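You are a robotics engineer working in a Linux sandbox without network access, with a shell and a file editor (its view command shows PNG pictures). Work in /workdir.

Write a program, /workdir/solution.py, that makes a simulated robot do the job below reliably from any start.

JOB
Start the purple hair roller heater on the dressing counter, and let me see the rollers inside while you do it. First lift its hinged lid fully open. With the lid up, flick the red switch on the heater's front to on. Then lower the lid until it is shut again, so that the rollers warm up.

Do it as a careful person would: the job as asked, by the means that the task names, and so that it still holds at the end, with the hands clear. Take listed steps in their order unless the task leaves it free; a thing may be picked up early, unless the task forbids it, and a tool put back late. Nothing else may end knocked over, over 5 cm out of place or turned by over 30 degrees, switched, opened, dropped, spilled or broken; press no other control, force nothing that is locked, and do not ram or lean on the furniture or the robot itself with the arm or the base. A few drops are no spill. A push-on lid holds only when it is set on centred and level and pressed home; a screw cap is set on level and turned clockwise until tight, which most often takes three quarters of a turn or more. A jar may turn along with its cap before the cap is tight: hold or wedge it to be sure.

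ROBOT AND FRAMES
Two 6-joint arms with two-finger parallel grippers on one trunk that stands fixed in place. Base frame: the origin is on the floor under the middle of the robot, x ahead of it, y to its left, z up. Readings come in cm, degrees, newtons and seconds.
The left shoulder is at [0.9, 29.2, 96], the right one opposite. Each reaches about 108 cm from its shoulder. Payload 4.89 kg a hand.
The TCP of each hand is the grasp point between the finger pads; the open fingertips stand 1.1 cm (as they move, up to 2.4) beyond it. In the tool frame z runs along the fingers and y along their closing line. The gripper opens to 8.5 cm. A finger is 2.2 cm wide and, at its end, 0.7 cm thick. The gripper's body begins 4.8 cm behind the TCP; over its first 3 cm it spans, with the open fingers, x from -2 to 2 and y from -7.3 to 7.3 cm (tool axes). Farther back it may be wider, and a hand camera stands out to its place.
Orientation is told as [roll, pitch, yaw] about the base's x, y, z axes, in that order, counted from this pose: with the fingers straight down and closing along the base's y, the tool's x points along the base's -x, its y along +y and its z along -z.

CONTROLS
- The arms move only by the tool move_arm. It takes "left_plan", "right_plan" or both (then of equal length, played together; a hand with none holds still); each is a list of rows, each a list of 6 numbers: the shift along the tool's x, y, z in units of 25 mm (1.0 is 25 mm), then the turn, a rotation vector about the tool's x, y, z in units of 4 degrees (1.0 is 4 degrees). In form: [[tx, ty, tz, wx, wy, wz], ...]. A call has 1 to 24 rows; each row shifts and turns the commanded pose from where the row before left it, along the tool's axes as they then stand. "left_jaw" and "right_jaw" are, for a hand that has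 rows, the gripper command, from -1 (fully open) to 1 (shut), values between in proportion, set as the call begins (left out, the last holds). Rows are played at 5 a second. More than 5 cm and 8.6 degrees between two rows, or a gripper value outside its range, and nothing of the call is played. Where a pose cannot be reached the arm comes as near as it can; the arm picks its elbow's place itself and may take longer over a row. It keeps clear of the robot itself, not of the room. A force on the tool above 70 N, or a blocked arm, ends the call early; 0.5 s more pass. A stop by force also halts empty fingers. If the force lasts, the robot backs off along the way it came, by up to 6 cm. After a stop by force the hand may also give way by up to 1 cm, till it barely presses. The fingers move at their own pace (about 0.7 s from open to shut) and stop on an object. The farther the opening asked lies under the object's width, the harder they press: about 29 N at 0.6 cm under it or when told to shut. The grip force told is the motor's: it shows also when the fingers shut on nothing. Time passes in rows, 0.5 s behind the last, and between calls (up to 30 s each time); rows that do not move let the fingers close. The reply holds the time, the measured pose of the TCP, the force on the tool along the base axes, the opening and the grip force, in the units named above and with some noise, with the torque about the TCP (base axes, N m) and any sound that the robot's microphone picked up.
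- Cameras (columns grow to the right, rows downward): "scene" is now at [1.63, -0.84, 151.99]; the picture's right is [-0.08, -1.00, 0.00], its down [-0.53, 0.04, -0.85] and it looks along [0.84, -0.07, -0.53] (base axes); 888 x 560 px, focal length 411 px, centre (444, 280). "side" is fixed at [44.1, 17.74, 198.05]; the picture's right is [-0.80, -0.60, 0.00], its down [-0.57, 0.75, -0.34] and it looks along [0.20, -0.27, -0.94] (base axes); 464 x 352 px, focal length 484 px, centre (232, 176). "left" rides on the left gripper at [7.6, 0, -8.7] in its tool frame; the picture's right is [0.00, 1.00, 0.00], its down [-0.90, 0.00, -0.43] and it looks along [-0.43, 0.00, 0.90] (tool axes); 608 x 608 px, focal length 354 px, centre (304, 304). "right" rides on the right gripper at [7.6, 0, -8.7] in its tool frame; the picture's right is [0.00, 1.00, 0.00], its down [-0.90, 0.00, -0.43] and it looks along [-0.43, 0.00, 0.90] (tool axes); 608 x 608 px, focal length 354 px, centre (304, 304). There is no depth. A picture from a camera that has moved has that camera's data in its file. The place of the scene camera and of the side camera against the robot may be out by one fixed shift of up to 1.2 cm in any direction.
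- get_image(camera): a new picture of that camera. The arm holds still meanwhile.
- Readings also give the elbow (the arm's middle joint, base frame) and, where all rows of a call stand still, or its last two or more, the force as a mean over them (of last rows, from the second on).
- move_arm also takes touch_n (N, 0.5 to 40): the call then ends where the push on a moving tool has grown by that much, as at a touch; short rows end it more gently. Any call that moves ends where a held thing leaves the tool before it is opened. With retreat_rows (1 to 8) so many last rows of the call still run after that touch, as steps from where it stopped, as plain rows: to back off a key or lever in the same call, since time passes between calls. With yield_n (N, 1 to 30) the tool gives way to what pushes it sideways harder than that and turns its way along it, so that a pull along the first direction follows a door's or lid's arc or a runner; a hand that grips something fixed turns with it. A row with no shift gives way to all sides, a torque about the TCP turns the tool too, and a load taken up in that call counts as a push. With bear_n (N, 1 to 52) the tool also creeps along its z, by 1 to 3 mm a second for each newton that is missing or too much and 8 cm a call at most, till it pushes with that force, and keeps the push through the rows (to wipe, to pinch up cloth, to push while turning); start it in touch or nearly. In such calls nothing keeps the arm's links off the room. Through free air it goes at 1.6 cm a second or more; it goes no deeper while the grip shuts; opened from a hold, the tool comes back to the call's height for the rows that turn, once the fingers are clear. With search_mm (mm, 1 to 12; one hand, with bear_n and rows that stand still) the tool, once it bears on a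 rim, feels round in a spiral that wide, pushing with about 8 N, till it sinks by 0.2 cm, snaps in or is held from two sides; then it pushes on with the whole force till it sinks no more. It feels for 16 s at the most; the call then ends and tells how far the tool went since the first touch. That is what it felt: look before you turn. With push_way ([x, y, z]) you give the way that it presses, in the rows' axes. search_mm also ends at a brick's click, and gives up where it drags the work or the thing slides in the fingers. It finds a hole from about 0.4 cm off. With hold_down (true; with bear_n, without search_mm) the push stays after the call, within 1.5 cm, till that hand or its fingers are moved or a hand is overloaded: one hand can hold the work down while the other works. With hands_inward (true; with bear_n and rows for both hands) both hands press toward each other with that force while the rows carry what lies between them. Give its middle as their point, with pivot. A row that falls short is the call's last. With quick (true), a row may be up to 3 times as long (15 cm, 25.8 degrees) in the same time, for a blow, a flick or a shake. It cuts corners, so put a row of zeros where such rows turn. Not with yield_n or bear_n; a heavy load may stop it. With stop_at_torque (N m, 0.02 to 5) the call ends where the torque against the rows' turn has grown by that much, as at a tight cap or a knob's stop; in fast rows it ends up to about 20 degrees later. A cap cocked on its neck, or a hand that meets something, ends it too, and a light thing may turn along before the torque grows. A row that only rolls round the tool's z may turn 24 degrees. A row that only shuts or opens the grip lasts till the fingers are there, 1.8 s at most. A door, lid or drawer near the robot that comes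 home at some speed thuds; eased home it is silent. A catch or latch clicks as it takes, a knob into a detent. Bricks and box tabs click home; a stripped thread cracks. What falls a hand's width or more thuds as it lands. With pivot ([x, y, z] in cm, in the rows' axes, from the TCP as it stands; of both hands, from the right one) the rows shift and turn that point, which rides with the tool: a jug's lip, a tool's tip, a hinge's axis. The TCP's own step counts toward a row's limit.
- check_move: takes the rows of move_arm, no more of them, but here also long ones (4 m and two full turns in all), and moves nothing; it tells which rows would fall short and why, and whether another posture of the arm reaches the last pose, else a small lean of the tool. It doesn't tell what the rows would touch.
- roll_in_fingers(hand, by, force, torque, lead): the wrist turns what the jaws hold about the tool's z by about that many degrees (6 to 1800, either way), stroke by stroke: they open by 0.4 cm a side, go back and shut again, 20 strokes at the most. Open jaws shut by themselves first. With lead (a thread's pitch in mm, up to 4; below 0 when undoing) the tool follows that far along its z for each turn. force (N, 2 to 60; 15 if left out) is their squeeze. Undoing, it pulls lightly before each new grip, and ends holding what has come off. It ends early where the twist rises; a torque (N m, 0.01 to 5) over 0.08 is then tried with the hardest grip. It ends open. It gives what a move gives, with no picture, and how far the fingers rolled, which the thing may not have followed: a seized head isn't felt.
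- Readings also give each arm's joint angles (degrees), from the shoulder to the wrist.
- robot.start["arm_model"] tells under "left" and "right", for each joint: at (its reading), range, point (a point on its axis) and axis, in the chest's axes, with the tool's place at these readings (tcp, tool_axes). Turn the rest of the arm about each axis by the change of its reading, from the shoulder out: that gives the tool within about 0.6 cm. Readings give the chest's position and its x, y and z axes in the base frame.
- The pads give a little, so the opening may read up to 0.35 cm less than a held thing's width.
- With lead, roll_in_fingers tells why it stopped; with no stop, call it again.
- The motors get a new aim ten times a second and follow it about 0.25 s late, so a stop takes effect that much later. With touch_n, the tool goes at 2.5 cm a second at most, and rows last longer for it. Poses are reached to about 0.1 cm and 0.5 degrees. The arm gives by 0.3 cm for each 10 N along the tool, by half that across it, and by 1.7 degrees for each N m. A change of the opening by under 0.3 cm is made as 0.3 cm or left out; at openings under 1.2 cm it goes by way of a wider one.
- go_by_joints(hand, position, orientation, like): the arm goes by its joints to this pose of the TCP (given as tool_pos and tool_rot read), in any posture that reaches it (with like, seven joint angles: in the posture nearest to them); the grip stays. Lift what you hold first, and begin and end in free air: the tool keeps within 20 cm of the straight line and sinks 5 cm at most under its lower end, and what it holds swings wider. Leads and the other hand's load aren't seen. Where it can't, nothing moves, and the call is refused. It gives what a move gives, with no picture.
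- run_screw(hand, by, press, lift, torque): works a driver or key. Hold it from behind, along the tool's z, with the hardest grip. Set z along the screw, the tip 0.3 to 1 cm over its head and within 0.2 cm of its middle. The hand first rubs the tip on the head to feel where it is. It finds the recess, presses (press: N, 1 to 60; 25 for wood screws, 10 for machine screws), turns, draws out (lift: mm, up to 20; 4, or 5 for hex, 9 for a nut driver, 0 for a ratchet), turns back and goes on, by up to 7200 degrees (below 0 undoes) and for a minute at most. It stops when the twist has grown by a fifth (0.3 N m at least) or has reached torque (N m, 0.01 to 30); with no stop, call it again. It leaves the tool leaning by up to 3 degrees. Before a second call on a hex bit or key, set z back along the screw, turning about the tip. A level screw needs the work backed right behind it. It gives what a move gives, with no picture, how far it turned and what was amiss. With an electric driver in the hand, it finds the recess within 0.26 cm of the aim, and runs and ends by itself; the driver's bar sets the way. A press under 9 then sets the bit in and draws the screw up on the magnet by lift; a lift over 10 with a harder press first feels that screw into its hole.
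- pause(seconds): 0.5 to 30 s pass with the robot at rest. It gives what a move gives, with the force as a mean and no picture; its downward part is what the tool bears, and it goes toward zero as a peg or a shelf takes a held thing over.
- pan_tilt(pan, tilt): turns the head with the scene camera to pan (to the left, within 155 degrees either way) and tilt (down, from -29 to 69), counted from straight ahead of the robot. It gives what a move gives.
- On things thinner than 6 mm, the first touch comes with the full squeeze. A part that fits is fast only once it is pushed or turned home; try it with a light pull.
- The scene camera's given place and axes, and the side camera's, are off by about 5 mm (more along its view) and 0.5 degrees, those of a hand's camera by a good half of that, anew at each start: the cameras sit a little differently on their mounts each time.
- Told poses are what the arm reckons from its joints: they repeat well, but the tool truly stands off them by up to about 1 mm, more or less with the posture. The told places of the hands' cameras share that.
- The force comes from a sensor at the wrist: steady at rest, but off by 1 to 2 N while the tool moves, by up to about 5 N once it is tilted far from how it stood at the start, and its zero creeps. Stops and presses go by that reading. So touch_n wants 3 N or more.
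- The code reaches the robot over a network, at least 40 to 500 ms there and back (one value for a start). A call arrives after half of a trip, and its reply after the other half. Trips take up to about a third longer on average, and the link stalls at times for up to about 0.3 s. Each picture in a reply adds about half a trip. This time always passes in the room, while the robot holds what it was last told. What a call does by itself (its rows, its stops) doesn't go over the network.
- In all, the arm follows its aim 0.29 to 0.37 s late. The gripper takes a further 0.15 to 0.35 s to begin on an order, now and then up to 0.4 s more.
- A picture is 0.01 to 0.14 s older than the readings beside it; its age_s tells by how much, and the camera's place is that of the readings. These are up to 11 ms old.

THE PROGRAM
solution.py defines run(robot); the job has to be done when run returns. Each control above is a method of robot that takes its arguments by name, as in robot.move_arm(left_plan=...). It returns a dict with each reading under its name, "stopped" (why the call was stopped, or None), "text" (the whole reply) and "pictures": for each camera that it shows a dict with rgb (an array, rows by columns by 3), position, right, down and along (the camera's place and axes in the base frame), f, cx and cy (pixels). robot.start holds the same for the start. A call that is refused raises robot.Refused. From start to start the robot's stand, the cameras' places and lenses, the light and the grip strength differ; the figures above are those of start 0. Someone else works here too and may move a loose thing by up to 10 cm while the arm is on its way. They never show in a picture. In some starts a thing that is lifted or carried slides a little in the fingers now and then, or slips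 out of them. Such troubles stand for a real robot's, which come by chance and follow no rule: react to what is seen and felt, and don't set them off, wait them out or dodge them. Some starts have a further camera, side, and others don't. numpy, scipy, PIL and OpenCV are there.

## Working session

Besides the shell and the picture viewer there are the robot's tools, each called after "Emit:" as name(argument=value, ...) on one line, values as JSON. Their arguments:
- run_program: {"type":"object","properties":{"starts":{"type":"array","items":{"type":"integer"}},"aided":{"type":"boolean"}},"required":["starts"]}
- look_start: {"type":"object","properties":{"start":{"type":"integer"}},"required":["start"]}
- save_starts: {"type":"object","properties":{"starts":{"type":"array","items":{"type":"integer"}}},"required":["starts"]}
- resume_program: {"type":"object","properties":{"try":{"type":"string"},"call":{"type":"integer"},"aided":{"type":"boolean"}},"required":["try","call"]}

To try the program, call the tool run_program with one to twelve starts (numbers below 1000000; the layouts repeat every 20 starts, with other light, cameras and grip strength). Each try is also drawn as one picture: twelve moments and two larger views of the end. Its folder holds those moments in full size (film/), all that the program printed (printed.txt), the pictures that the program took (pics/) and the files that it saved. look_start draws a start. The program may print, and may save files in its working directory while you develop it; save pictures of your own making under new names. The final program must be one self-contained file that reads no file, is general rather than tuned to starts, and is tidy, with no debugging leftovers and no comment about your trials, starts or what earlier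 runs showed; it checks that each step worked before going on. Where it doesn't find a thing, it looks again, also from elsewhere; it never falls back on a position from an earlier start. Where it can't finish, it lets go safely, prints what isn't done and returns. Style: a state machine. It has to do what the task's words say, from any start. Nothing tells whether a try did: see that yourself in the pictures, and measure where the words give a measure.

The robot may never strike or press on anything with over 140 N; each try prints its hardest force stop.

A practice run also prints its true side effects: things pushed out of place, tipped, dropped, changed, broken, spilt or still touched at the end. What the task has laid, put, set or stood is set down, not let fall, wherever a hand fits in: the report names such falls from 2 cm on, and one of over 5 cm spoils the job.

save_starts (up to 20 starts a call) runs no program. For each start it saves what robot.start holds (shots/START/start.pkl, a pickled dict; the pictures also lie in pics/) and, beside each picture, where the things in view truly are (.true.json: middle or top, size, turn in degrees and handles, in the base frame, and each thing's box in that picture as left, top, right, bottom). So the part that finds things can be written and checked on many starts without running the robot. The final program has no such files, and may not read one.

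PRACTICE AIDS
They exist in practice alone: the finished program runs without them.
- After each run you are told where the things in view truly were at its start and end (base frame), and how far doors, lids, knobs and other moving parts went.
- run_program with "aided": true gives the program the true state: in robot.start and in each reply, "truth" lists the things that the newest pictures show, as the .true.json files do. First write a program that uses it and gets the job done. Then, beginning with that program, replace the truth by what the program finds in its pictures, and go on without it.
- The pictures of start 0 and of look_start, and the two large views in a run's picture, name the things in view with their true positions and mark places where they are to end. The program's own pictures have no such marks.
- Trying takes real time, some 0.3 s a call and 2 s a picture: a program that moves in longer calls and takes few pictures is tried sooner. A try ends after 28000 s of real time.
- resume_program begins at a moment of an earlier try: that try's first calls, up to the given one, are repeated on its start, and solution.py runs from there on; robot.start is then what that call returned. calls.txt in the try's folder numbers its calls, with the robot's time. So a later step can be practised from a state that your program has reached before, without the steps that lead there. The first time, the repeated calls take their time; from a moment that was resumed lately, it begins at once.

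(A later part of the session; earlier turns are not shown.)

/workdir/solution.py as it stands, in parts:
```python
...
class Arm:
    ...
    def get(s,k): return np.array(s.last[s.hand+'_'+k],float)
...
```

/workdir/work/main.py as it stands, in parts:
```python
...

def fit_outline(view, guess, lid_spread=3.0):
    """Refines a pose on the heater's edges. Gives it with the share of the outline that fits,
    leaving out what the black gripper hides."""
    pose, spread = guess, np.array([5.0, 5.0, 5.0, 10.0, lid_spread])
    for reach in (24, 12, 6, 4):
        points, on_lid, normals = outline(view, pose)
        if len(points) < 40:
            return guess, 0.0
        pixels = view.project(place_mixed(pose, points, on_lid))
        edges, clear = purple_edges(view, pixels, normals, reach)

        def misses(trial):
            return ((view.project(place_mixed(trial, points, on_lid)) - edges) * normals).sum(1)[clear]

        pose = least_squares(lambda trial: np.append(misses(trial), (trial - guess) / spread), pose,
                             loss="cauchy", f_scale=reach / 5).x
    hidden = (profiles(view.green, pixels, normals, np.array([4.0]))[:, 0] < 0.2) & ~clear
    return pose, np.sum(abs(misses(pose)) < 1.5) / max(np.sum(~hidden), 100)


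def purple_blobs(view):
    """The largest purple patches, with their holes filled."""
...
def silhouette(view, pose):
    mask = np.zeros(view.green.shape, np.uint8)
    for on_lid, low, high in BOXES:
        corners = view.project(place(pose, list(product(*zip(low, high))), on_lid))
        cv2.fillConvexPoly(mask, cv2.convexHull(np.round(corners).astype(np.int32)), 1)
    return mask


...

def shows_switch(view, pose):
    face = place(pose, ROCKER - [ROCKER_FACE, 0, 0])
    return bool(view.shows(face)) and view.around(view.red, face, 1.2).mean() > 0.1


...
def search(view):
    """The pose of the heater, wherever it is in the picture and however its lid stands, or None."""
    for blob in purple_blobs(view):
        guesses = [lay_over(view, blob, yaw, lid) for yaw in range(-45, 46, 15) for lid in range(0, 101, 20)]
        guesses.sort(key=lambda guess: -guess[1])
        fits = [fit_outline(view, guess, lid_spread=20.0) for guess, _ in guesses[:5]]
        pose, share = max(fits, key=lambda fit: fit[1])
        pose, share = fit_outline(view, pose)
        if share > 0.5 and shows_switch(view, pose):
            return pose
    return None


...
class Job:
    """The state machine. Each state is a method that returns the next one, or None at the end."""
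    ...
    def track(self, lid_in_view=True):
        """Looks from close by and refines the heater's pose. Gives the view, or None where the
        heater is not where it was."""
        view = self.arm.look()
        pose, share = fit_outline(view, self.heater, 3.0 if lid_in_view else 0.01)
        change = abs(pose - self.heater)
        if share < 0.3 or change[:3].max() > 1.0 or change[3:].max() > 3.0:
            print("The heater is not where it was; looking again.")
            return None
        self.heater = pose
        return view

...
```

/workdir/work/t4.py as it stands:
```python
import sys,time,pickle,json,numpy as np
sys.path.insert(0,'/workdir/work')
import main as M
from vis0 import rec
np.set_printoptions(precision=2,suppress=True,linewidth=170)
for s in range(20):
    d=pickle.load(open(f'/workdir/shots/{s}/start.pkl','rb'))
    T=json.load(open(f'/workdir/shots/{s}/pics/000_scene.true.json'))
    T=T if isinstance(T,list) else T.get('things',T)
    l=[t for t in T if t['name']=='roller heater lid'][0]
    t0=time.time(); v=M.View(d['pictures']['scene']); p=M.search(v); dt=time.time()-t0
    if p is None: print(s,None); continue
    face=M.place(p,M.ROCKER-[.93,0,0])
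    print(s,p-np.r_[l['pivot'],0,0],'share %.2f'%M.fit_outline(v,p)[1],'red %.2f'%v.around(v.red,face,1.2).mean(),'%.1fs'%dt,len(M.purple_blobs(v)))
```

View /workdir/work/z.png

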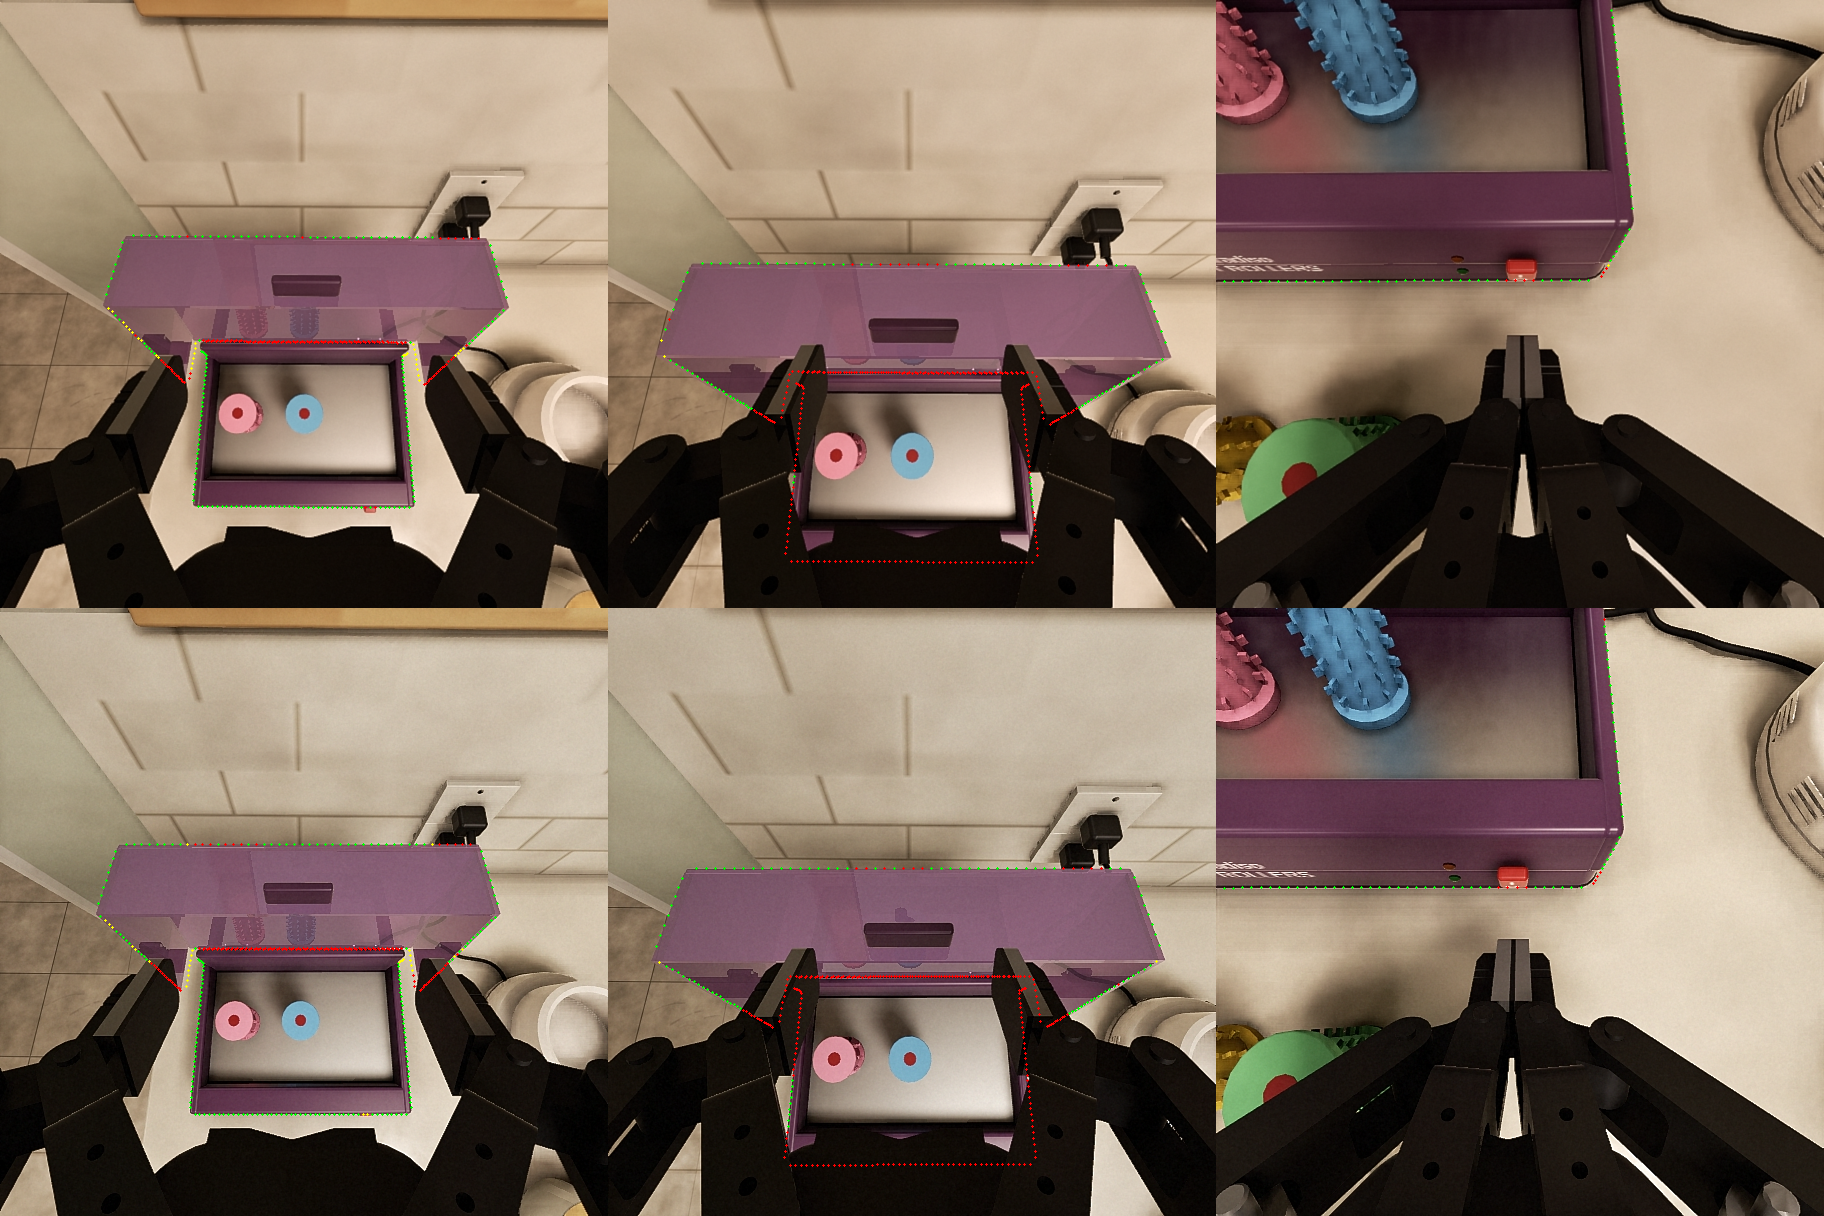

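```bash
cd /workdir; python3 - <<'E'
s=open('work/main.py').read()
s=s.replace('''def fit_outline(view, guess, lid_spread=3.0):
    """Refines a pose on the heater's edges. Gives it with the share of the outline that fits,
    leaving out what the black gripper hides."""
    pose, spread = guess, np.array([5.0, 5.0, 5.0, 10.0, lid_spread])
''','''def fit_outline(view, guess, spread=(5.0, 5.0, 5.0, 10.0, 20.0)):
    """Refines a pose, known to within a spread, on the heater's edges. Gives it with the share
    of the outline that fits, leaving out what the black gripper hides."""
    pose = guess
''')
s=s.replace("max(np.sum(~hidden), 100)","max(np.sum(~hidden), 40)")
s=s.replace("fit_outline(view, guess, lid_spread=20.0)","fit_outline(view, guess)")
s=s.replace('''def shows_switch(view, pose):''','''def covers_purple(view, pose):
    """Whether a heater at this pose accounts for all of the largest purple patch."""
    blobs = purple_blobs(view)
    covered = cv2.dilate(silhouette(view, pose), np.ones((7, 7)))
    return bool(blobs) and covered[blobs[0] * view.purple > 0].mean() > 0.98


def shows_switch(view, pose):''')
s=s.replace('''        pose, share = fit_outline(view, self.heater, 3.0 if lid_in_view else 0.01)
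        change = abs(pose - self.heater)
        if share < 0.3 or change[:3].max() > 1.0 or change[3:].max() > 3.0:
''','''        pose, share = fit_outline(view, self.heater, (0.1, 0.1, 0.1, 0.3, 0.3 if lid_in_view else 0.01))
        near = (abs(pose - self.heater) < (1.0, 1.0, 1.0, 3.0, 3.0)).all()
        if not (near and share > 0.35 and covers_purple(view, pose)):
''')
open('work/main.py','w').write(s)
E
cat > work/dev.py <<'E'


# ---- development logging
import pickle as _pk, sys as _sys
np.set_printoptions(precision=2, suppress=True, linewidth=200)
class _Log:
    def __init__(s, robot):
        s.r = robot; s.start = robot.start; s.Refused = robot.Refused; s.f = open('log.txt', 'w'); s.n = 0; s.job = None; s.x = None
    def where(s):
        f = _sys._getframe(2); names = []
        while f:
            if isinstance(f.f_locals.get('self'), Job) and f.f_code.co_name != 'run': names.append(f.f_code.co_name)
            f = f.f_back
        return '/'.join(names[::-1])
    def truth(s, r):
        T = {t['name']: t for t in r.get('truth', []) or []}
        l = T.get('roller heater lid'); h = T.get('roller heater', {})
        if not l: return ''
        s.x = np.r_[l['pivot'], np.degrees(np.arctan2(-l['axis'][0], l['axis'][1])), l['now']]
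        e = s.job.heater - s.x if s.job and s.job.heater is not None else ''
        return f"T{s.x} sw{T.get('roller heater switch', {}).get('now')} tilt{h.get('tilt')} err{e}"
    def __getattr__(s, k):
        def call(**a):
            r = getattr(s.r, k)(**a); w = s.where(); s.n += 1
            if k == 'move_arm':
                h = 'left' if 'left_plan' in a else 'right'
                print(s.n, w, 't%.0f' % r['time'], np.array(r[h + '_tool_pos']), 'F', np.array(r[h + '_contact_force']), 'w', r[h + '_grip_width'], 'j7 %.0f' % r[h + '_joint angles'][-1],
                      (r['stopped'] or '')[:70], [l for l in r['text'].split('\n') if l.startswith('heard')] or '', s.truth(r), file=s.f, flush=True)
            else:
                print(s.n, w, k, s.truth(r), r['text'][:400].replace('\n', '|') if k == 'check_move' else '', file=s.f, flush=True)
                if k == 'get_image' and s.job.arm:
                    _pk.dump({**r, 'p': s.job.arm.tcp, 'R': s.job.arm.axes, 'w': s.job.arm.width}, open('%03d_%s.pkl' % (s.n, w.split('/')[0]), 'wb'))
            return r
        return call
def run(robot):
    log = _Log(robot); log.job = Job(log); log.job.run()
E
cat work/main.py work/dev.py > solution.py; python3 work/t4.py | head -3
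```

```text
0 [-1.43 -1.26 -0.16 -0.4  -0.44] share 0.96 red 0.41 0.5s 1
1 [ 0.32  0.72  0.34 -0.21 -1.09] share 0.92 red 0.48 0.4s 1
2 [ 0.   -1.53 -0.6  -0.24 -0.57] share 0.93 red 0.45 0.4s 1
```

Emit:
run_program(starts=[1,3], aided=true)

```text
start 1: the program ran to its end; ended at 142 s after 73 calls; force stops 0; side effects: none; picture: runs/007_start1/film.png
truly, at the start (base frame, cm): roller heater lid middle [81.4, 10.0, 102.7], turned to -0.0 degrees (shut 0.0, open 100.0); roller heater switch middle [74.1, 2.5, 94.9], turned to -12.0 degrees (shut -12.0, open 12.0); wax tin bail middle [60.0, -20.5, 96.8], turned to 90.0 degrees (shut 90.0, open 0.0)
truly, at the end (base frame, cm): roller heater lid middle [81.5, 9.9, 102.7], turned to -0.0 degrees (shut 0.0, open 100.0); roller heater switch middle [74.3, 2.3, 95.1], turned to 12.0 degrees (shut -12.0, open 12.0); green hot roller middle [66.0, 10.0, 94.4], turned 0.0 degrees; yellow hot roller middle [66.0, 17.0, 94.4], turned -30.0 degrees; roller heater middle [83.1, 9.9, 97.2], turned -89.0 degrees; wax tin bail middle [60.0, -20.5, 96.8], turned to 90.0 degrees (shut 90.0, open 0.0)
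truly, parts that move: roller heater lid turns from 0 (shut) to 100 (open) degrees: -0 at the start, -0 to 100 on the way, -0 at the end; roller heater switch turns from -12 (shut) to 12 (open) degrees: -12 at the start, -12 to 12 on the way, 12 at the end; wax tin bail turns from 90 (shut) to 0 (open) degrees: 90 at the start, 90 to 90 on the way, 90 at the end; wax warmer dial turns from 0 (shut) to 140 (open) degrees: 0 at the start, 0 to 0 on the way, 0 at the end; curlers drawer slides from 0 (shut) to 350 (open) mm: 0 at the start, 0 to 0 on the way, 0 at the end
The lid stands at 0.3 degrees.
The lid stands at 99.3 degrees.
The lamp is off.
The lamp is on.
The lid stands at 99.3 degrees.
The lid stands at 0.2 degrees.
The lamp is on.
Done: the lid was opened, the heater switched on and the lid shut again.

start 3: the program ran to its end; ended at 137 s after 72 calls; force stops 0; side effects: none; picture: runs/007_start3/film.png
truly, at the start (base frame, cm): roller heater lid middle [76.4, 5.0, 102.7], turned to -0.0 degrees (shut 0.0, open 100.0); roller heater switch middle [69.1, -2.5, 94.9], turned to -12.0 degrees (shut -12.0, open 12.0); wax tin bail middle [55.0, -25.5, 96.8], turned to 90.0 degrees (shut 90.0, open 0.0)
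truly, at the end (base frame, cm): roller heater lid middle [76.3, 4.9, 102.7], turned to -0.0 degrees (shut 0.0, open 100.0); roller heater switch middle [69.0, -2.5, 95.1], turned to 12.0 degrees (shut -12.0, open 12.0); green hot roller middle [61.0, 5.0, 94.4], turned 0.0 degrees; yellow hot roller middle [61.0, 12.0, 94.4], turned -30.0 degrees; wax tin bail middle [55.0, -25.5, 96.8], turned to 90.0 degrees (shut 90.0, open 0.0); roller heater middle [77.9, 4.9, 97.2], turned -90.0 degrees
truly, parts that move: roller heater lid turns from 0 (shut) to 100 (open) degrees: -0 at the start, -0 to 100 on the way, -0 at the end; roller heater switch turns from -12 (shut) to 12 (open) degrees: -12 at the start, -12 to 12 on the way, 12 at the end; wax tin bail turns from 90 (shut) to 0 (open) degrees: 90 at the start, 90 to 90 on the way, 90 at the end; wax warmer dial turns from 0 (shut) to 140 (open) degrees: 0 at the start, 0 to 0 on the way, 0 at the end; curlers drawer slides from 0 (shut) to 350 (open) mm: 0 at the start, 0 to 0 on the way, 0 at the end
The lid stands at 0.5 degrees.
The lid stands at 100.1 degrees.
The lamp is off.
The lamp is on.
The lid stands at 99.9 degrees.
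The lid stands at 0.4 degrees.
The lamp is on.
Done: the lid was opened, the heater switched on and the lid shut again.
```

```bash
cd /workdir; sed 's/  */ /g; s/\[ /[/g' runs/007_start1/log.txt | cut -c1-230
```

```text
1 find get_image T[91.6 10. 103.8 -0. -0. ] sw-12.0 tiltNone err 
2 prepare t3 [36.74 -27.46 133.09] F [0.2 0.2 0.3] w 8.53 j7 2 T[91.6 10. 103.8 -0. -0. ] sw-12.0 tiltNone err[0.33 0.75 0.34 -0.13 -1.22]
3 prepare t6 [35.33 16.07 133.13] F [0.2 0.1 -0.2] w 8.53 j7 -158 T[91.6 10. 103.8 -0. -0. ] sw-12.0 tiltNone err[0.33 0.75 0.34 -0.13 -1.22]
4 survey t8 [59.28 10.82 129.05] F [-1.3 0.7 -2.1] w 8.53 j7 -163 T[91.6 10. 103.8 -0. -0. ] sw-12.0 tilt0 err[0.33 0.75 0.34 -0.13 -1.22]
5 survey get_image T[91.6 10. 103.8 -0. -0. ] sw-12.0 tilt0 err[0.33 0.75 0.34 -0.13 -1.22] 
6 reach_tab t12 [65.42 10.15 105.05] F [-1. 0.3 -2.1] w 6.53 j7 -166 T[91.6 10. 103.8 -0. -0. ] sw-12.0 tilt0 err[0.09 0.04 -0.01 0.03 0.29]
7 reach_tab/track get_image T[91.6 10. 103.8 -0. -0. ] sw-12.0 tilt0 err[0.09 0.04 -0.01 0.03 0.29] 
8 reach_tab t14 [69.49 9.94 102.11] F [-1.5 0.5 -2.7] w 6.53 j7 -167 T[91.6 10. 103.8 -0. -0. ] sw-12.0 tilt0 err[0.07 -0.01 0.04 0.02 -0.13]
9 reach_tab/track get_image T[91.6 10. 103.8 -0. -0. ] sw-12.0 tilt0 err[0.07 -0.01 0.04 0.02 -0.13] 
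10 reach_tab t18 [71.94 10.01 100.51] F [-1.4 0. -2.6] w 6.53 j7 -168 T[91.6 10. 103.8 -0. -0. ] sw-12.0 tilt0 err[0.07 0.01 0.03 0.04 -0.1 ]
11 grip t20 [71.94 9.98 100.51] F [-1.3 -0.5 -2.8] w 4.0 j7 -168 T[91.6 10. 103.8 -0. -0. ] sw-12.0 tilt0 err[0.07 0.01 0.03 0.04 -0.1 ]
12 swing t22 [71.53 10.01 103.07] F [-3.7 -2.3 -4.9] w 4.0 j7 -168 T[91.6 10. 103.8 -0. 8. ] sw-12.0 tilt0 err[0.07 0.01 0.03 0.04 -8.1 ]
13 swing t24 [71.48 10.01 105.72] F [-1.4 -1.1 -3.5] w 4.0 j7 -167 T[91.6 10. 103.8 -0. 16.2] sw-12.0 tilt0 err[0.07 0.01 0.03 0.04 -16.3 ]
14 swing t26 [71.78 9.99 108.31] F [-1.8 1.9 -4.1] w 4.0 j7 -167 T[91.6 10. 103.8 -0. 24.1] sw-12.0 tilt0 err[0.07 0.01 0.03 0.04 -24.2 ]
15 swing t28 [72.45 9.98 110.83] F [-2.5 4.8 -4.4] w 4.0 j7 -167 T[91.6 10. 103.8 -0. 32. ] sw-12.0 tilt0 err[0.07 0.01 0.03 0.04 -32.1 ]
16 swing t30 [73.48 9.98 113.32] F [-0.7 2.1 -4.6] w 4.0 j7 -167 T[91.6 10. 103.8 -0. 40.4] sw-12.0 tilt0 err[0.07 0.01 0.03 0.04 -40.5 ]
17 swing t32 [74.8 9.98 115.53] F [-0.1 -3.4 -5.4] w 4.0 j7 -167 T[91.6 10. 103.8 -0. 48.3] sw-12.0 tilt0 err[0.07 0.01 0.03 0.04 -48.4 ]
18 swing t34 [76.47 10.01 117.6 ] F [-1.9 -3. -3.8] w 4.0 j7 -168 T[91.6 10. 103.8 -0. 56.4] sw-12.0 tilt0 err[0.07 0.01 0.03 0.04 -56.5 ]
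19 swing t36 [78.41 10.01 119.45] F [-2.8 -2.2 -3.6] w 4.0 j7 -168 T[91.6 10. 103.8 -0. 64.6] sw-12.0 tilt0 err[0.07 0.01 0.03 0.04 -64.7 ]
20 swing t38 [80.57 10. 120.93] F [-2.3 0.1 -2. ] w 4.0 j7 -168 T[91.6 10. 103.8 -0. 72.6] sw-12.0 tilt0 err[0.07 0.01 0.03 0.04 -72.7 ]
21 swing t40 [82.83 10. 122.16] F [-3.4 3.3 -3.5] w 4.0 j7 -168 T[91.6 10. 103.8 -0. 80.4] sw-12.0 tilt0 err[0.07 0.01 0.03 0.04 -80.5 ]
22 swing t42 [85.37 9.99 123.15] F [-3.4 3.5 -2.3] w 4.0 j7 -169 T[91.6 10. 103.8 -0. 88.9] sw-12.0 tilt0 err[0.07 0.01 0.03 0.04 -89. ]
23 swing t44 [87.55 10.01 123.67] F [-3.9 0. 0.9] w 4.0 j7 -169 T[91.6 10. 103.8 -0. 95.8] sw-12.0 tilt0 err[0.07 0.01 0.03 0.04 -95.9 ]
24 swing t46 [88.6 10. 123.8] F [-3.2 -0.9 2.5] w 4.0 j7 -169 T[91.6 10. 103.8 -0. 99. ] sw-12.0 tilt0 err[0.07 0.01 0.03 0.04 -99.1 ]
25 swing t49 [89.2 10.01 123.86] F [-4.9 0.5 1.7] w 4.0 j7 -169 T[91.7 10. 103.8 -0. 100. ] sw-12.0 tilt0 err[-0.03 0.01 0.03 0.04 -100.1 ]
26 release t52 [89.16 10.01 123.87] F [-1.5 0.2 -1.6] w 6.55 j7 -169 T[91.6 10. 103.8 -0. 99.6] sw-12.0 tilt0 err[0.07 0.01 0.03 0.04 0.4 ]
27 survey/withdraw t54 [87.26 10.07 125.8 ] F [-0.4 0.2 -1.6] w 6.55 j7 -169 T[91.6 10. 103.8 -0. 99.6] sw-12.0 tilt0 err[0.07 0.01 0.03 0.04 0.4 ]
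28 survey/withdraw t56 [83.66 10.04 129.29] F [-1.2 0.4 -1.9] w 6.55 j7 -168 T[91.6 10. 103.8 -0. 99.6] sw-12.0 tilt0 err[0.07 0.01 0.03 0.04 0.4 ]
29 survey t59 [59.1 9.98 128.66] F [-1.3 0.4 -2.2] w 8.53 j7 -162 T[91.6 10. 103.8 -0. 99.6] sw-12.0 tilt0 err[0.07 0.01 0.03 0.04 0.4 ]
30 survey get_image T[91.6 10. 103.8 -0. 99.6] sw-12.0 tilt0 err[0.07 0.01 0.03 0.04 0.4 ] 
31 read_lamp t62 [63.3 9.83 108.56] F [-1.6 0. -1.9] w 8.53 j7 -164 T[91.6 10. 103.8 -0. 99.6] sw-12.0 tilt0 err[0.05 -0.01 0.05 0.05 -0.32]
32 read_lamp/track get_image T[91.6 10. 103.8 -0. 99.6] sw-12.0 tilt0 err[0.05 -0.01 0.05 0.05 -0.32] 
33 reach_switch t64 [68.19 2.52 98.97] F [-1.1 0.6 -1.5] w 0.0 j7 -159 T[91.6 10. 103.8 -0. 99.6] sw-12.0 tilt0 err[0.12 0.02 -0.01 0.09 -0.32]
34 reach_switch/track get_image T[91.6 10. 103.8 -0. 99.6] sw-12.0 tilt0 err[0.12 0.02 -0.01 0.09 -0.32] 
35 press t67 [70.4 2.39 96.5 ] F [-1.1 -0.1 -1.7] w 0.0 j7 -160 T[91.6 10. 103.8 -0. 99.6] sw-12.0 tilt0 err[0.07 -0.03 -0.01 0.07 -0.32]
36 press t70 [71.19 2.41 96.58] F [-2.3 0.5 -1.9] w 0.0 j7 -160 stopped in row 13 (left hand): the force on the tool changed by as muc T[91.6 10. 103.8 -0. 99.6] sw-11.7 tilt0 err[0.07 -0.03 -0.01 0.07 -0.32]
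37 press t72 [71.24 2.39 96.62] F [-7.5 0.5 -3.4] w 0.0 j7 -160 T[91.6 10. 103.8 -0. 99.6] sw-11.0 tilt0 err[0.07 -0.03 -0.01 0.07 -0.32]
38 press t74 [71.35 2.33 96.7 ] F [-7.4 -0.9 -1.9] w 0.0 j7 -160 T[91.7 10. 103.8 0.57 99.6 ] sw-10.8 tilt0 err[-0.03 -0.03 -0.01 -0.5 -0.32]
39 press t76 [71.76 2.42 97.01] F [-1.3 -0.1 -2.1] w 0.0 j7 -160 ['heard: click'] T[91.7 10. 103.8 0.57 99.6 ] sw11.9 tilt0 err[-0.03 -0.03 -0.01 -0.5 -0.32]
40 press/withdraw t79 [69.71 2.43 99.14] F [-0.9 0.1 -2.3] w 0.0 j7 -160 T[91.7 10. 103.8 0.57 99.6 ] sw11.9 tilt0 err[-0.03 -0.03 -0.01 -0.5 -0.32]
41 press/withdraw t80 [66.23 2.41 102.76] F [-0.8 0.2 -1.9] w 0.0 j7 -158 T[91.7 10. 103.8 0.57 99.6 ] sw11.9 tilt0 err[-0.03 -0.03 -0.01 -0.5 -0.32]
42 read_lamp t82 [63.42 9.95 108.54] F [-1. 0.3 -2.8] w 8.53 j7 -164 T[91.7 10. 103.8 0.57 99.6 ] sw11.9 tilt0 err[-0.03 -0.03 -0.01 -0.5 -0.32]
43 read_lamp/track get_image T[91.7 10. 103.8 0.57 99.6 ] sw11.9 tilt0 err[-0.03 -0.03 -0.01 -0.5 -0.32] 
44 survey t86 [59.28 9.55 128.58] F [-1.6 0.5 -2.2] w 8.53 j7 -161 T[91.7 10. 103.8 0.57 99.6 ] sw11.9 tilt0 err[0.17 0.08 -0.01 0.33 -0.32]
45 survey get_image T[91.7 10. 103.8 0.57 99.6 ] sw11.9 tilt0 err[0.17 0.08 -0.01 0.33 -0.32] 
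46 reach_tab t89 [83.47 9.84 129.29] F [-0.8 -0.1 -2.3] w 6.53 j7 -167 T[91.7 10. 103.8 0.57 99.6 ] sw11.9 tilt0 err[0.08 0.04 0.05 0.33 -0.32]
47 reach_tab/track get_image T[91.7 10. 103.8 0.57 99.6 ] sw11.9 tilt0 err[0.08 0.04 0.05 0.33 -0.32] 
48 reach_tab t91 [87.06 9.95 125.83] F [-1.3 0.7 -1.6] w 6.53 j7 -168 T[91.7 10. 103.8 0.57 99.6 ] sw11.9 tilt0 err[0.09 0.05 0.02 0.27 0. ]
49 reach_tab/track get_image T[91.7 10. 103.8 0.57 99.6 ] sw11.9 tilt0 err[0.09 0.05 0.02 0.27 0. ] 
50 reach_tab t95 [89.26 10. 123.68] F [-1.4 0.5 -1.6] w 6.53 j7 -168 T[91.7 10. 103.8 0.57 99.6 ] sw11.9 tilt0 err[0.1 0.04 0.03 0.24 -0.05]
51 grip t97 [89.21 10.03 123.81] F [-1.1 -0.4 2.1] w 4.0 j7 -168 T[91.7 10. 103.8 0.57 99.5 ] sw11.9 tilt0 err[0.1 0.04 0.03 0.24 0.05]
52 swing t99 [86.64 9.95 123.47] F [0.6 2.1 0.7] w 4.0 j7 -168 T[91.7 10. 103.8 0.57 91.6 ] sw11.9 tilt0 err[0.1 0.04 0.03 0.24 7.95]
53 swing t101 [84. 9.93 122.65] F [-1. 2.4 1.9] w 4.0 j7 -168 T[91.7 10. 103.8 0.57 83.2 ] sw12.0 tilt0 err[0.1 0.04 0.03 0.24 16.35]
54 swing t103 [81.72 9.92 121.64] F [-1.6 -1.1 1.7] w 4.0 j7 -167 T[91.7 10. 103.8 0.57 75.5 ] sw12.0 tilt0 err[0.1 0.04 0.03 0.24 24.05]
55 swing t105 [79.43 9.86 120.18] F [-1.4 -0.6 -1.7] w 4.0 j7 -167 T[91.7 10. 103.8 0.57 67.2 ] sw12.0 tilt0 err[0.1 0.04 0.03 0.24 32.35]
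56 swing t107 [77.42 9.83 118.47] F [0.3 -1.8 -1.9] w 4.0 j7 -167 T[91.7 10. 103.8 0.57 59.2 ] sw12.0 tilt0 err[0.1 0.04 0.03 0.24 40.35]
57 swing t109 [75.63 9.83 116.58] F [3.2 0.2 -1.9] w 4.0 j7 -167 T[91.7 10. 103.8 0.57 51.2 ] sw12.0 tilt0 err[0.1 0.04 0.03 0.24 48.35]
58 swing t111 [74.12 9.78 114.34] F [4.2 0.3 -2.2] w 4.0 j7 -166 T[91.7 10. 103.8 0.57 42.9 ] sw12.0 tilt0 err[0.1 0.04 0.03 0.24 56.65]
59 swing t113 [73.01 9.75 112.08] F [2.5 0.5 -2.6] w 4.0 j7 -166 T[91.7 10. 103.8 0.57 35.3 ] sw12.0 tilt0 err[0.1 0.04 0.03 0.24 64.25]
60 swing t115 [72.19 9.75 109.53] F [-0.9 4.4 -1.9] w 4.0 j7 -166 T[91.7 10. 103.8 0.57 27.1 ] sw12.0 tilt0 err[0.1 0.04 0.03 0.24 72.45]
61 swing t117 [71.73 9.74 106.93] F [-2.7 5.9 -1.8] w 4.0 j7 -166 T[91.7 10. 103.8 0.57 19. ] sw12.0 tilt0 err[0.1 0.04 0.03 0.24 80.55]
62 swing t119 [71.63 9.75 104.21] F [-1.3 -0.1 -2. ] w 4.0 j7 -167 T[91.7 10. 103.8 0.57 10.7 ] sw12.0 tilt0 err[0.1 0.04 0.03 0.24 88.85]
63 swing t121 [71.86 9.76 102.05] F [-0.1 -3.8 -1.7] w 4.0 j7 -167 T[91.7 10. 103.8 0.57 4.1 ] sw12.0 tilt0 err[0.1 0.04 0.03 0.24 95.45]
64 swing t123 [72.01 9.76 101.17] F [-1.2 -3.5 -1.4] w 4.0 j7 -167 T[91.7 10. 103.8 0.57 1.4 ] sw12.0 tilt0 err[0.1 0.04 0.03 0.24 98.15]
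65 swing t126 [72.1 9.75 100.75] F [-1.8 -2.9 1.5] w 4.0 j7 -167 T[91.7 10. 103.8 0.57 -0. ] sw12.0 tilt0 err[0.1 0.04 0.03 0.24 99.55]
66 release t129 [72.1 9.75 100.74] F [-1.5 0.9 -2.5] w 6.55 j7 -167 T[91.7 10. 103.8 0.57 -0. ] sw12.0 tilt0 err[0.1 0.04 0.03 0.24 0. ]
67 survey/withdraw t131 [69.67 9.81 102.15] F [-1.3 0.7 -2.4] w 6.55 j7 -166 T[91.7 10. 103.8 0.57 -0. ] sw12.0 tilt0 err[0.1 0.04 0.03 0.24 0. ]
68 survey/withdraw t133 [65.52 9.72 104.99] F [-1.4 0.6 -2.7] w 6.55 j7 -165 T[91.7 10. 103.8 0.57 -0. ] sw12.0 tilt0 err[0.1 0.04 0.03 0.24 0. ]
69 survey t136 [59.15 9.46 128.57] F [-0.8 0.3 -2.8] w 8.53 j7 -161 T[91.7 10. 103.8 0.57 -0. ] sw12.0 tilt0 err[0.1 0.04 0.03 0.24 0. ]
70 survey get_image T[91.7 10. 103.8 0.57 -0. ] sw12.0 tilt0 err[0.1 0.04 0.03 0.24 0. ] 
71 read_lamp t139 [63.45 9.7 108.49] F [-1.3 0.4 -2.2] w 8.53 j7 -163 T[91.7 10. 103.8 0.57 -0. ] sw12.0 tilt0 err[0.1 0.07 -0.03 0.28 0.16]
72 read_lamp/track get_image T[91.7 10. 103.8 0.57 -0. ] sw12.0 tilt0 err[0.1 0.07 -0.03 0.28 0.16] 
73 leave t142 [59.19 9.44 128.62] F [-1.5 0.3 -2.4] w 8.53 j7 -161 T[91.7 10. 103.8 0.57 -0. ] sw12.0 tilt0 err[0.09 0.03 0.02 0.29 -0.09]
```

View /workdir/runs/007_start1/film.png

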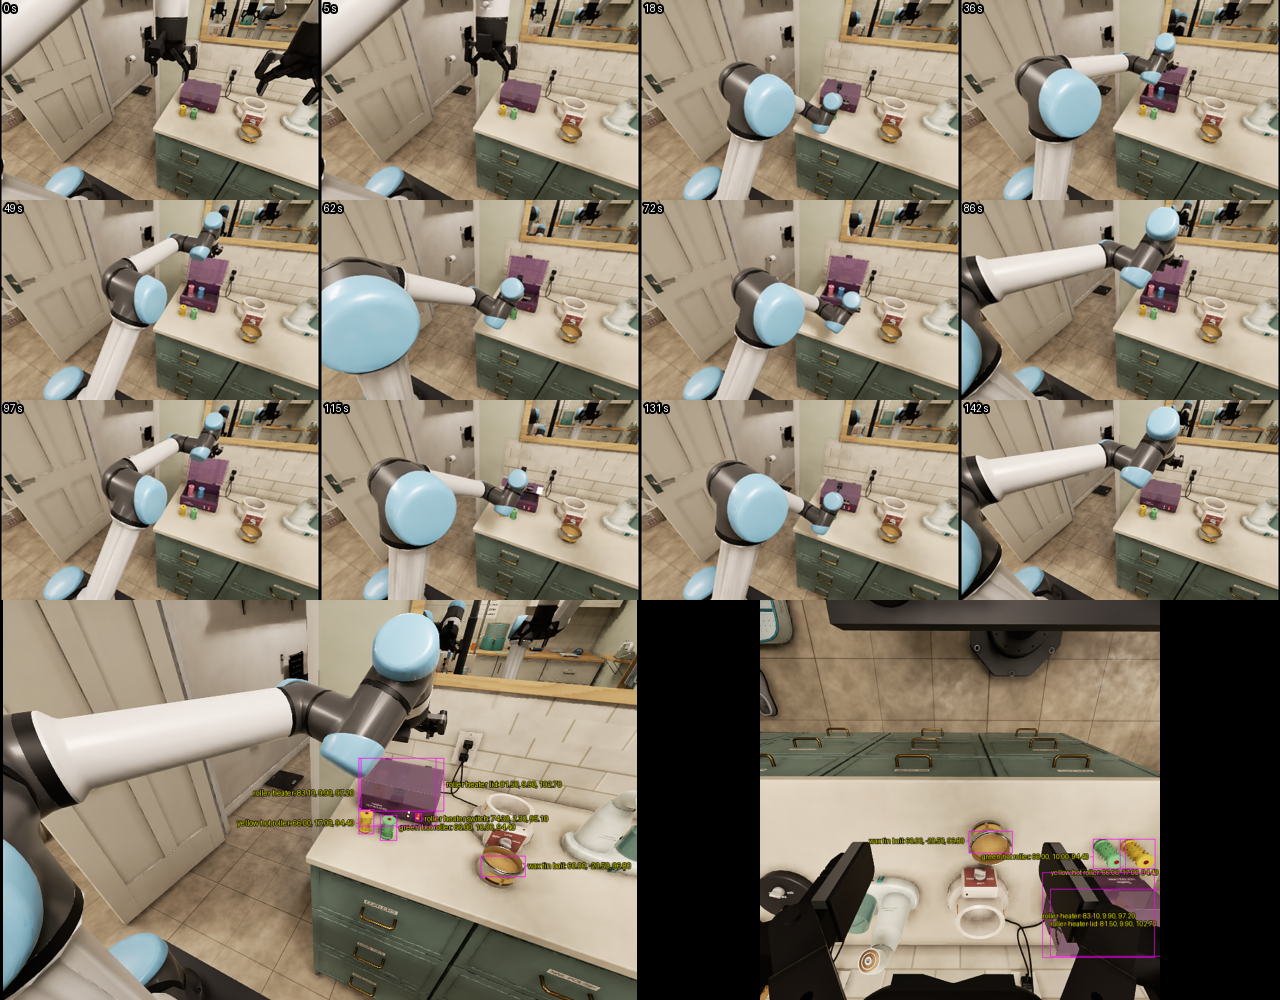

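```bash
cd /workdir; sed 's/  */ /g; s/\[ /[/g; s/err.*//' runs/007_start3/log.txt | grep -E "swing|grip|press|release" | cut -c1-200; grep -A3 -B3 "^press" runs/006_start*/printed.txt | grep -E "pre2|press|still" | cut -c1-220; grep -E "^x" runs/005_start0/printed.txt | cut -c1-200
```

```text
11 grip t19 [66.87 4.94 100.54] F [-0.5 2.6 0.5] w 4.0 j7 -163 T[86.6 5. 103.8 -0. 0. ] sw-12.0 tilt0 
12 swing t21 [66.43 4.95 103.05] F [1.4 1.1 -1.6] w 4.0 j7 -163 T[86.6 5. 103.8 -0. 7.8] sw-12.0 tilt0 
13 swing t23 [66.39 4.93 105.67] F [-0.2 3.3 -1.9] w 4.0 j7 -163 T[86.6 5. 103.8 -0. 15.8] sw-12.0 tilt0 
14 swing t25 [66.69 4.95 108.31] F [-3.8 -1.8 -1.7] w 4.0 j7 -162 T[86.6 5. 103.8 -0. 24. ] sw-12.0 tilt0 
15 swing t27 [67.41 4.94 110.93] F [-2.8 -3.2 -1.1] w 4.0 j7 -162 T[86.6 5. 103.8 -0. 32.2] sw-12.0 tilt0 
16 swing t29 [68.39 4.94 113.26] F [-3.2 -5.9 -0.7] w 4.0 j7 -162 T[86.6 5. 103.8 -0. 40. ] sw-12.0 tilt0 
17 swing t31 [69.72 4.95 115.47] F [-4.1 -4.6 0. ] w 4.0 j7 -162 T[86.6 5. 103.8 -0. 47.9] sw-12.0 tilt0 
18 swing t33 [71.49 4.94 117.65] F [-3.1 -1.5 0. ] w 4.0 j7 -163 T[86.6 5. 103.8 -0. 56.5] sw-12.0 tilt0 
19 swing t35 [73.29 4.93 119.33] F [-1. -2.1 -0.1] w 4.0 j7 -163 T[86.6 5. 103.8 -0. 64. ] sw-12.0 tilt0 
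20 swing t37 [75.43 4.94 120.9 ] F [-0.8 2.4 -2.2] w 4.0 j7 -163 T[86.6 5. 103.8 -0. 72.1] sw-12.0 tilt0 
21 swing t39 [77.82 4.93 122.14] F [-1.5 1.8 -1.6] w 4.0 j7 -164 T[86.6 5. 103.8 -0. 80.4] sw-12.0 tilt0 
22 swing t41 [80.23 4.93 123.06] F [-2.9 3.1 -0.9] w 4.0 j7 -164 T[86.6 5. 103.8 -0. 88.3] sw-12.0 tilt0 
23 swing t43 [82.49 4.91 123.62] F [-3.1 -0.8 3. ] w 4.0 j7 -165 T[86.6 5. 103.8 -0. 95.6] sw-12.0 tilt0 
24 swing t45 [83.41 4.94 123.76] F [-4. -2.6 5.8] w 4.0 j7 -165 T[86.6 5. 103.8 -0. 98.4] sw-12.0 tilt0 
25 swing t48 [84.06 4.94 123.83] F [-4.5 -3.1 6.2] w 4.0 j7 -165 T[86.6 5. 103.8 -0. 100. ] sw-12.0 tilt0 
26 release t51 [83.99 4.92 123.81] F [-1.1 -0.8 0.6] w 6.55 j7 -165 T[86.6 5. 103.8 -0. 100. ] sw-12.0 tilt0 
35 press t66 [65.43 -2.56 96.36] F [-0.7 -0.7 0.9] w 0.0 j7 -154 T[86.6 5. 103.8 -0. 100. ] sw-12.0 tilt0 
36 press t69 [66.13 -2.5 96.47] F [-1.4 -1. 0.7] w 0.0 j7 -154 stopped in row 13 (left hand): the force on the tool changed by as muc T[86.6 5. 103.8 -0. 100. ] sw-11.7 tilt0 
37 press t71 [66.16 -2.51 96.5 ] F [-6.4 0.6 0.6] w 0.0 j7 -154 T[86.6 5. 103.8 -0. 100. ] sw-10.4 tilt0 
38 press t73 [66.44 -2.56 96.76] F [-4.1 -2.3 -0.4] w 0.0 j7 -154 ['heard: click'] T[86.6 5. 103.8 -0. 100. ] sw12.0 tilt0 
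39 press/withdraw t75 [64.48 -2.58 98.88] F [-0.7 -0.9 0.5] w 0.0 j7 -153 T[86.6 5. 103.8 -0. 100. ] sw12.0 tilt0 
40 press/withdraw t77 [61. -2.56 102.5 ] F [0. -0.8 0.2] w 0.0 j7 -152 T[86.6 5. 103.8 -0. 100. ] sw12.0 tilt0 
50 grip t93 [84.12 4.91 123.82] F [-2.2 -0.7 3.4] w 4.0 j7 -165 T[86.6 5. 103.8 -0. 100. ] sw12.0 tilt0 
51 swing t95 [81.57 4.94 123.44] F [-0.1 0.8 4.9] w 4.0 j7 -165 T[86.6 5. 103.8 -0. 92.1] sw12.0 tilt0 
52 swing t97 [78.97 4.94 122.68] F [-1.3 2.8 5. ] w 4.0 j7 -164 T[86.6 5. 103.8 -0. 83.8] sw12.0 tilt0 
53 swing t99 [76.57 4.93 121.61] F [-0.4 2.4 3.2] w 4.0 j7 -164 T[86.6 5. 103.8 -0. 75.7] sw12.0 tilt0 
54 swing t101 [74.33 4.95 120.19] F [0.8 1.8 0.6] w 4.0 j7 -163 T[86.6 5. 103.8 -0. 67.5] sw12.0 tilt0 
55 swing t103 [72.27 4.96 118.48] F [2.4 1.6 0.9] w 4.0 j7 -163 T[86.6 5. 103.8 -0. 59.4] sw12.0 tilt0 
56 swing t105 [70.43 4.94 116.64] F [3.8 -0.5 0.8] w 4.0 j7 -163 T[86.5 5. 103.9 -0. 51.7] sw12.0 tilt0 
57 swing t107 [68.95 4.95 114.61] F [4.5 -5.3 0.9] w 4.0 j7 -163 T[86.5 4.9 103.9 -0.57 44.2 ] sw12.0 tilt0 
58 swing t109 [67.77 4.97 112.15] F [4.2 -4. 0.7] w 4.0 j7 -162 T[86.5 4.9 103.8 -0.57 35.7 ] sw12.0 tilt0 
59 swing t111 [66.9 4.97 109.59] F [0.3 -2.1 1.2] w 4.0 j7 -162 T[86.5 4.9 103.8 -0.57 27.5 ] sw12.0 tilt0 
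60 swing t113 [66.43 4.96 107.06] F [-2.9 -1.3 1.8] w 4.0 j7 -162 T[86.5 4.9 103.8 -0.57 19.6 ] sw12.0 tilt0 
61 swing t115 [66.35 4.99 104.45] F [-6.3 0.1 1.3] w 4.0 j7 -163 T[86.5 4.9 103.8 -0.57 11.7 ] sw12.0 tilt0 
62 swing t117 [66.58 4.96 101.95] F [-4.7 3.3 1.2] w 4.0 j7 -163 T[86.5 4.9 103.8 -0.57 4.1 ] sw12.0 tilt0 
63 swing t119 [66.72 4.95 101.11] F [1.7 0.4 2.2] w 4.0 j7 -163 T[86.5 4.9 103.8 -0.57 1.4 ] sw12.0 tilt0 
64 swing t122 [66.81 4.96 100.64] F [5.6 -1.2 7.9] w 4.0 j7 -163 T[86.5 4.9 103.8 -0.57 -0. ] sw12.0 tilt0 
65 release t124 [66.8 4.96 100.64] F [-1. -1.3 0.5] w 6.55 j7 -164 T[86.5 4.9 103.8 -0.57 -0. ] sw12.0 tilt0 
runs/006_start1/printed.txt-pre2 t 49.4 p [70.77  2.52 96.53] pitch 48.3 F [-1.2  0.3 -1.5] w 0.0 31.5  [('lid', 99.8), ('switch', -12.0)] [] [([83.6, 10.0, 97.2], -90.0, 0)]
runs/006_start1/printed.txt:press t 53.3 p [71.8   2.52 96.78] pitch 47.9 F [-1.3  0.1 -2.2] w 0.0 31.2 stopped in row 16 (left hand): the force on the tool changed [('lid', 99.8), ('switch', -11.9)] [] [([83.6, 10.0, 97
runs/006_start1/printed.txt-still t 54.5 p [71.79  2.51 96.78] pitch 47.9 F [-1.5  0.3 -1.6] w 0.0 31.6  [('lid', 99.8), ('switch', -11.9)] [] [([83.6, 10.0, 97.2], -90.0, 0)]
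runs/006_start2/printed.txt-pre2 t 50.5 p [70.98 -2.72 96.6 ] pitch 48.1 F [-1.4  1.   0. ] w 0.0 21.2  [('lid', 99.3), ('switch', -12.0)] [] [([83.8, 5.0, 97.2], -90.0, 0)]
runs/006_start2/printed.txt:press t 54.9 p [72.35 -2.7  96.76] pitch 47.6 F [-1.5  1.3  0.1] w 0.0 21.0 stopped in row 17 (left hand): the force on the tool changed [('lid', 99.3), ('switch', 12.0)] ['heard: click'] [([8
runs/006_start2/printed.txt-still t 56.1 p [72.33 -2.71 96.75] pitch 47.6 F [-1.   1.4 -0.3] w 0.0 21.9  [('lid', 99.3), ('switch', 12.0)] [] [([83.8, 5.0, 97.2], -89.0, 0)]
runs/006_start3/printed.txt-pre2 t 46.9 p [65.83 -2.33 96.63] pitch 48.0 F [-1.  -1.3  0.5] w 0.0 30.5  [('lid', 99.8), ('switch', -12.0)] [] [([78.8, 5.0, 97.2], -90.0, 0)]
runs/006_start3/printed.txt:press t 50.5 p [66.88 -2.34 96.75] pitch 48.0 F [-0.8 -1.   0.3] w 0.0 31.2 stopped in row 15 (left hand): the force on the tool changed [('lid', 99.8), ('switch', -11.8)] [] [([78.8, 5.0, 97.
runs/006_start3/printed.txt-still t 51.6 p [66.87 -2.34 96.76] pitch 48.0 F [-0.8 -1.2  0.4] w 0.0 30.7  [('lid', 99.8), ('switch', -11.8)] [] [([78.8, 5.0, 97.2], -90.0, 0)]
runs/006_start4/printed.txt-pre2 t 49.6 p [70.14  2.93 96.58] pitch 48.0 F [-0.7  2.2 -1.2] w 0.0 21.8  [('lid', 99.5), ('switch', -12.0)] [] [([83.2, 10.1, 97.2], -91.0, 0)]
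runs/006_start4/printed.txt:press t 53.1 p [71.23  2.91 96.8 ] pitch 48.1 F [-1.2  1.5 -1.3] w 0.0 26.1 stopped in row 14 (left hand): the force on the tool changed [('lid', 99.5), ('switch', -11.6)] [] [([83.2, 10.1, 97
runs/006_start4/printed.txt-still t 54.3 p [71.21  2.92 96.69] pitch 48.1 F [-0.9  1.9 -1.2] w 0.0 20.5  [('lid', 99.5), ('switch', -11.9)] [] [([83.2, 10.1, 97.2], -91.0, 0)]
runs/006_start5/printed.txt-pre2 t 50.5 p [70.58 -2.53 96.64] pitch 47.8 F [-0.1  0.4 -0.3] w 0.0 33.5  [('lid', 100.0), ('switch', -12.0)] [] [([83.5, 5.0, 97.2], -90.0, 0)]
runs/006_start5/printed.txt:press t 54.5 p [71.67 -2.55 96.6 ] pitch 47.8 F [-1.   0.3 -0.5] w 0.0 32.0 stopped in row 17 (left hand): the force on the tool changed [('lid', 100.0), ('switch', -11.6)] [] [([83.5, 5.0, 97
runs/006_start5/printed.txt-still t 55.8 p [71.67 -2.55 96.6 ] pitch 47.8 F [-1.2  0.3 -0.3] w 0.0 31.9  [('lid', 100.0), ('switch', -11.6)] [] [([83.5, 5.0, 97.2], -90.0, 0)]
runs/006_start6/printed.txt-pre2 t 55.0 p [65.69 -2.25 96.63] pitch 48.1 F [-1.1 -0.7 -1.8] w 0.0 27.6  [('lid', 99.4), ('switch', -12.0)] [] [([78.7, 5.0, 97.2], -90.0, 0)]
runs/006_start6/printed.txt:press t 58.9 p [66.86 -2.31 96.74] pitch 48.2 F [-1.1 -0.8 -1.3] w 0.0 28.0 stopped in row 16 (left hand): the force on the tool changed [('lid', 99.4), ('switch', -12.0)] [] [([78.7, 5.0, 97.
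runs/006_start6/printed.txt-still t 60.4 p [66.89 -2.29 96.74] pitch 48.2 F [-1.1 -0.6 -1.5] w 0.0 28.2  [('lid', 99.4), ('switch', -12.0)] [] [([78.7, 5.0, 97.2], -90.0, 0)]
x-1.1 t 100.3 p [65.94 -2.   96.29] pitch 40.0 F [ 1.5 -0.9  2.5] T [0.05 0.53 0.01] w 0.0 22.7  [('lid', 100.0), ('switch', -12.0)] [] []
x-1.0 t 102.8 p [66.06 -2.03 96.2 ] pitch 40.0 F [ 0.9 -0.8  2.5] T [0.03 0.47 0.02] w 0.0 23.2  [('lid', 100.0), ('switch', -12.0)] [] []
x-0.9 t 105.2 p [66.17 -1.92 96.31] pitch 40.0 F [ 1.1 -1.3  2.3] T [0.1  0.47 0.07] w 0.0 23.0  [('lid', 100.0), ('switch', -12.0)] [] []
x-0.8 t 107.6 p [66.26 -2.01 96.24] pitch 40.0 F [ 0.6 -1.3  1.6] T [0.07 0.34 0.07] w 0.0 23.1  [('lid', 100.0), ('switch', -11.8)] [] []
x-0.7 t 110.0 p [66.28 -1.96 96.21] pitch 40.0 F [-1.5 -1.7  1.3] T [ 0.03  0.4  -0.03] w 0.0 23.1  [('lid', 100.0), ('switch', -11.6)] [] []
x-0.6 t 112.5 p [66.36 -1.97 96.32] pitch 40.1 F [-2.6 -0.1  2.6] T [0.1  0.48 0.03] w 0.0 19.4  [('lid', 100.0), ('switch', -4.6)] [] []
x-0.5 t 115.0 p [66.54 -2.   96.35] pitch 39.8 F [-4.6  0.6  4.6] T [ 0.03  0.45 -0.04] w 0.0 18.3  [('lid', 100.0), ('switch', 12.0)] ['heard: click'] []
```

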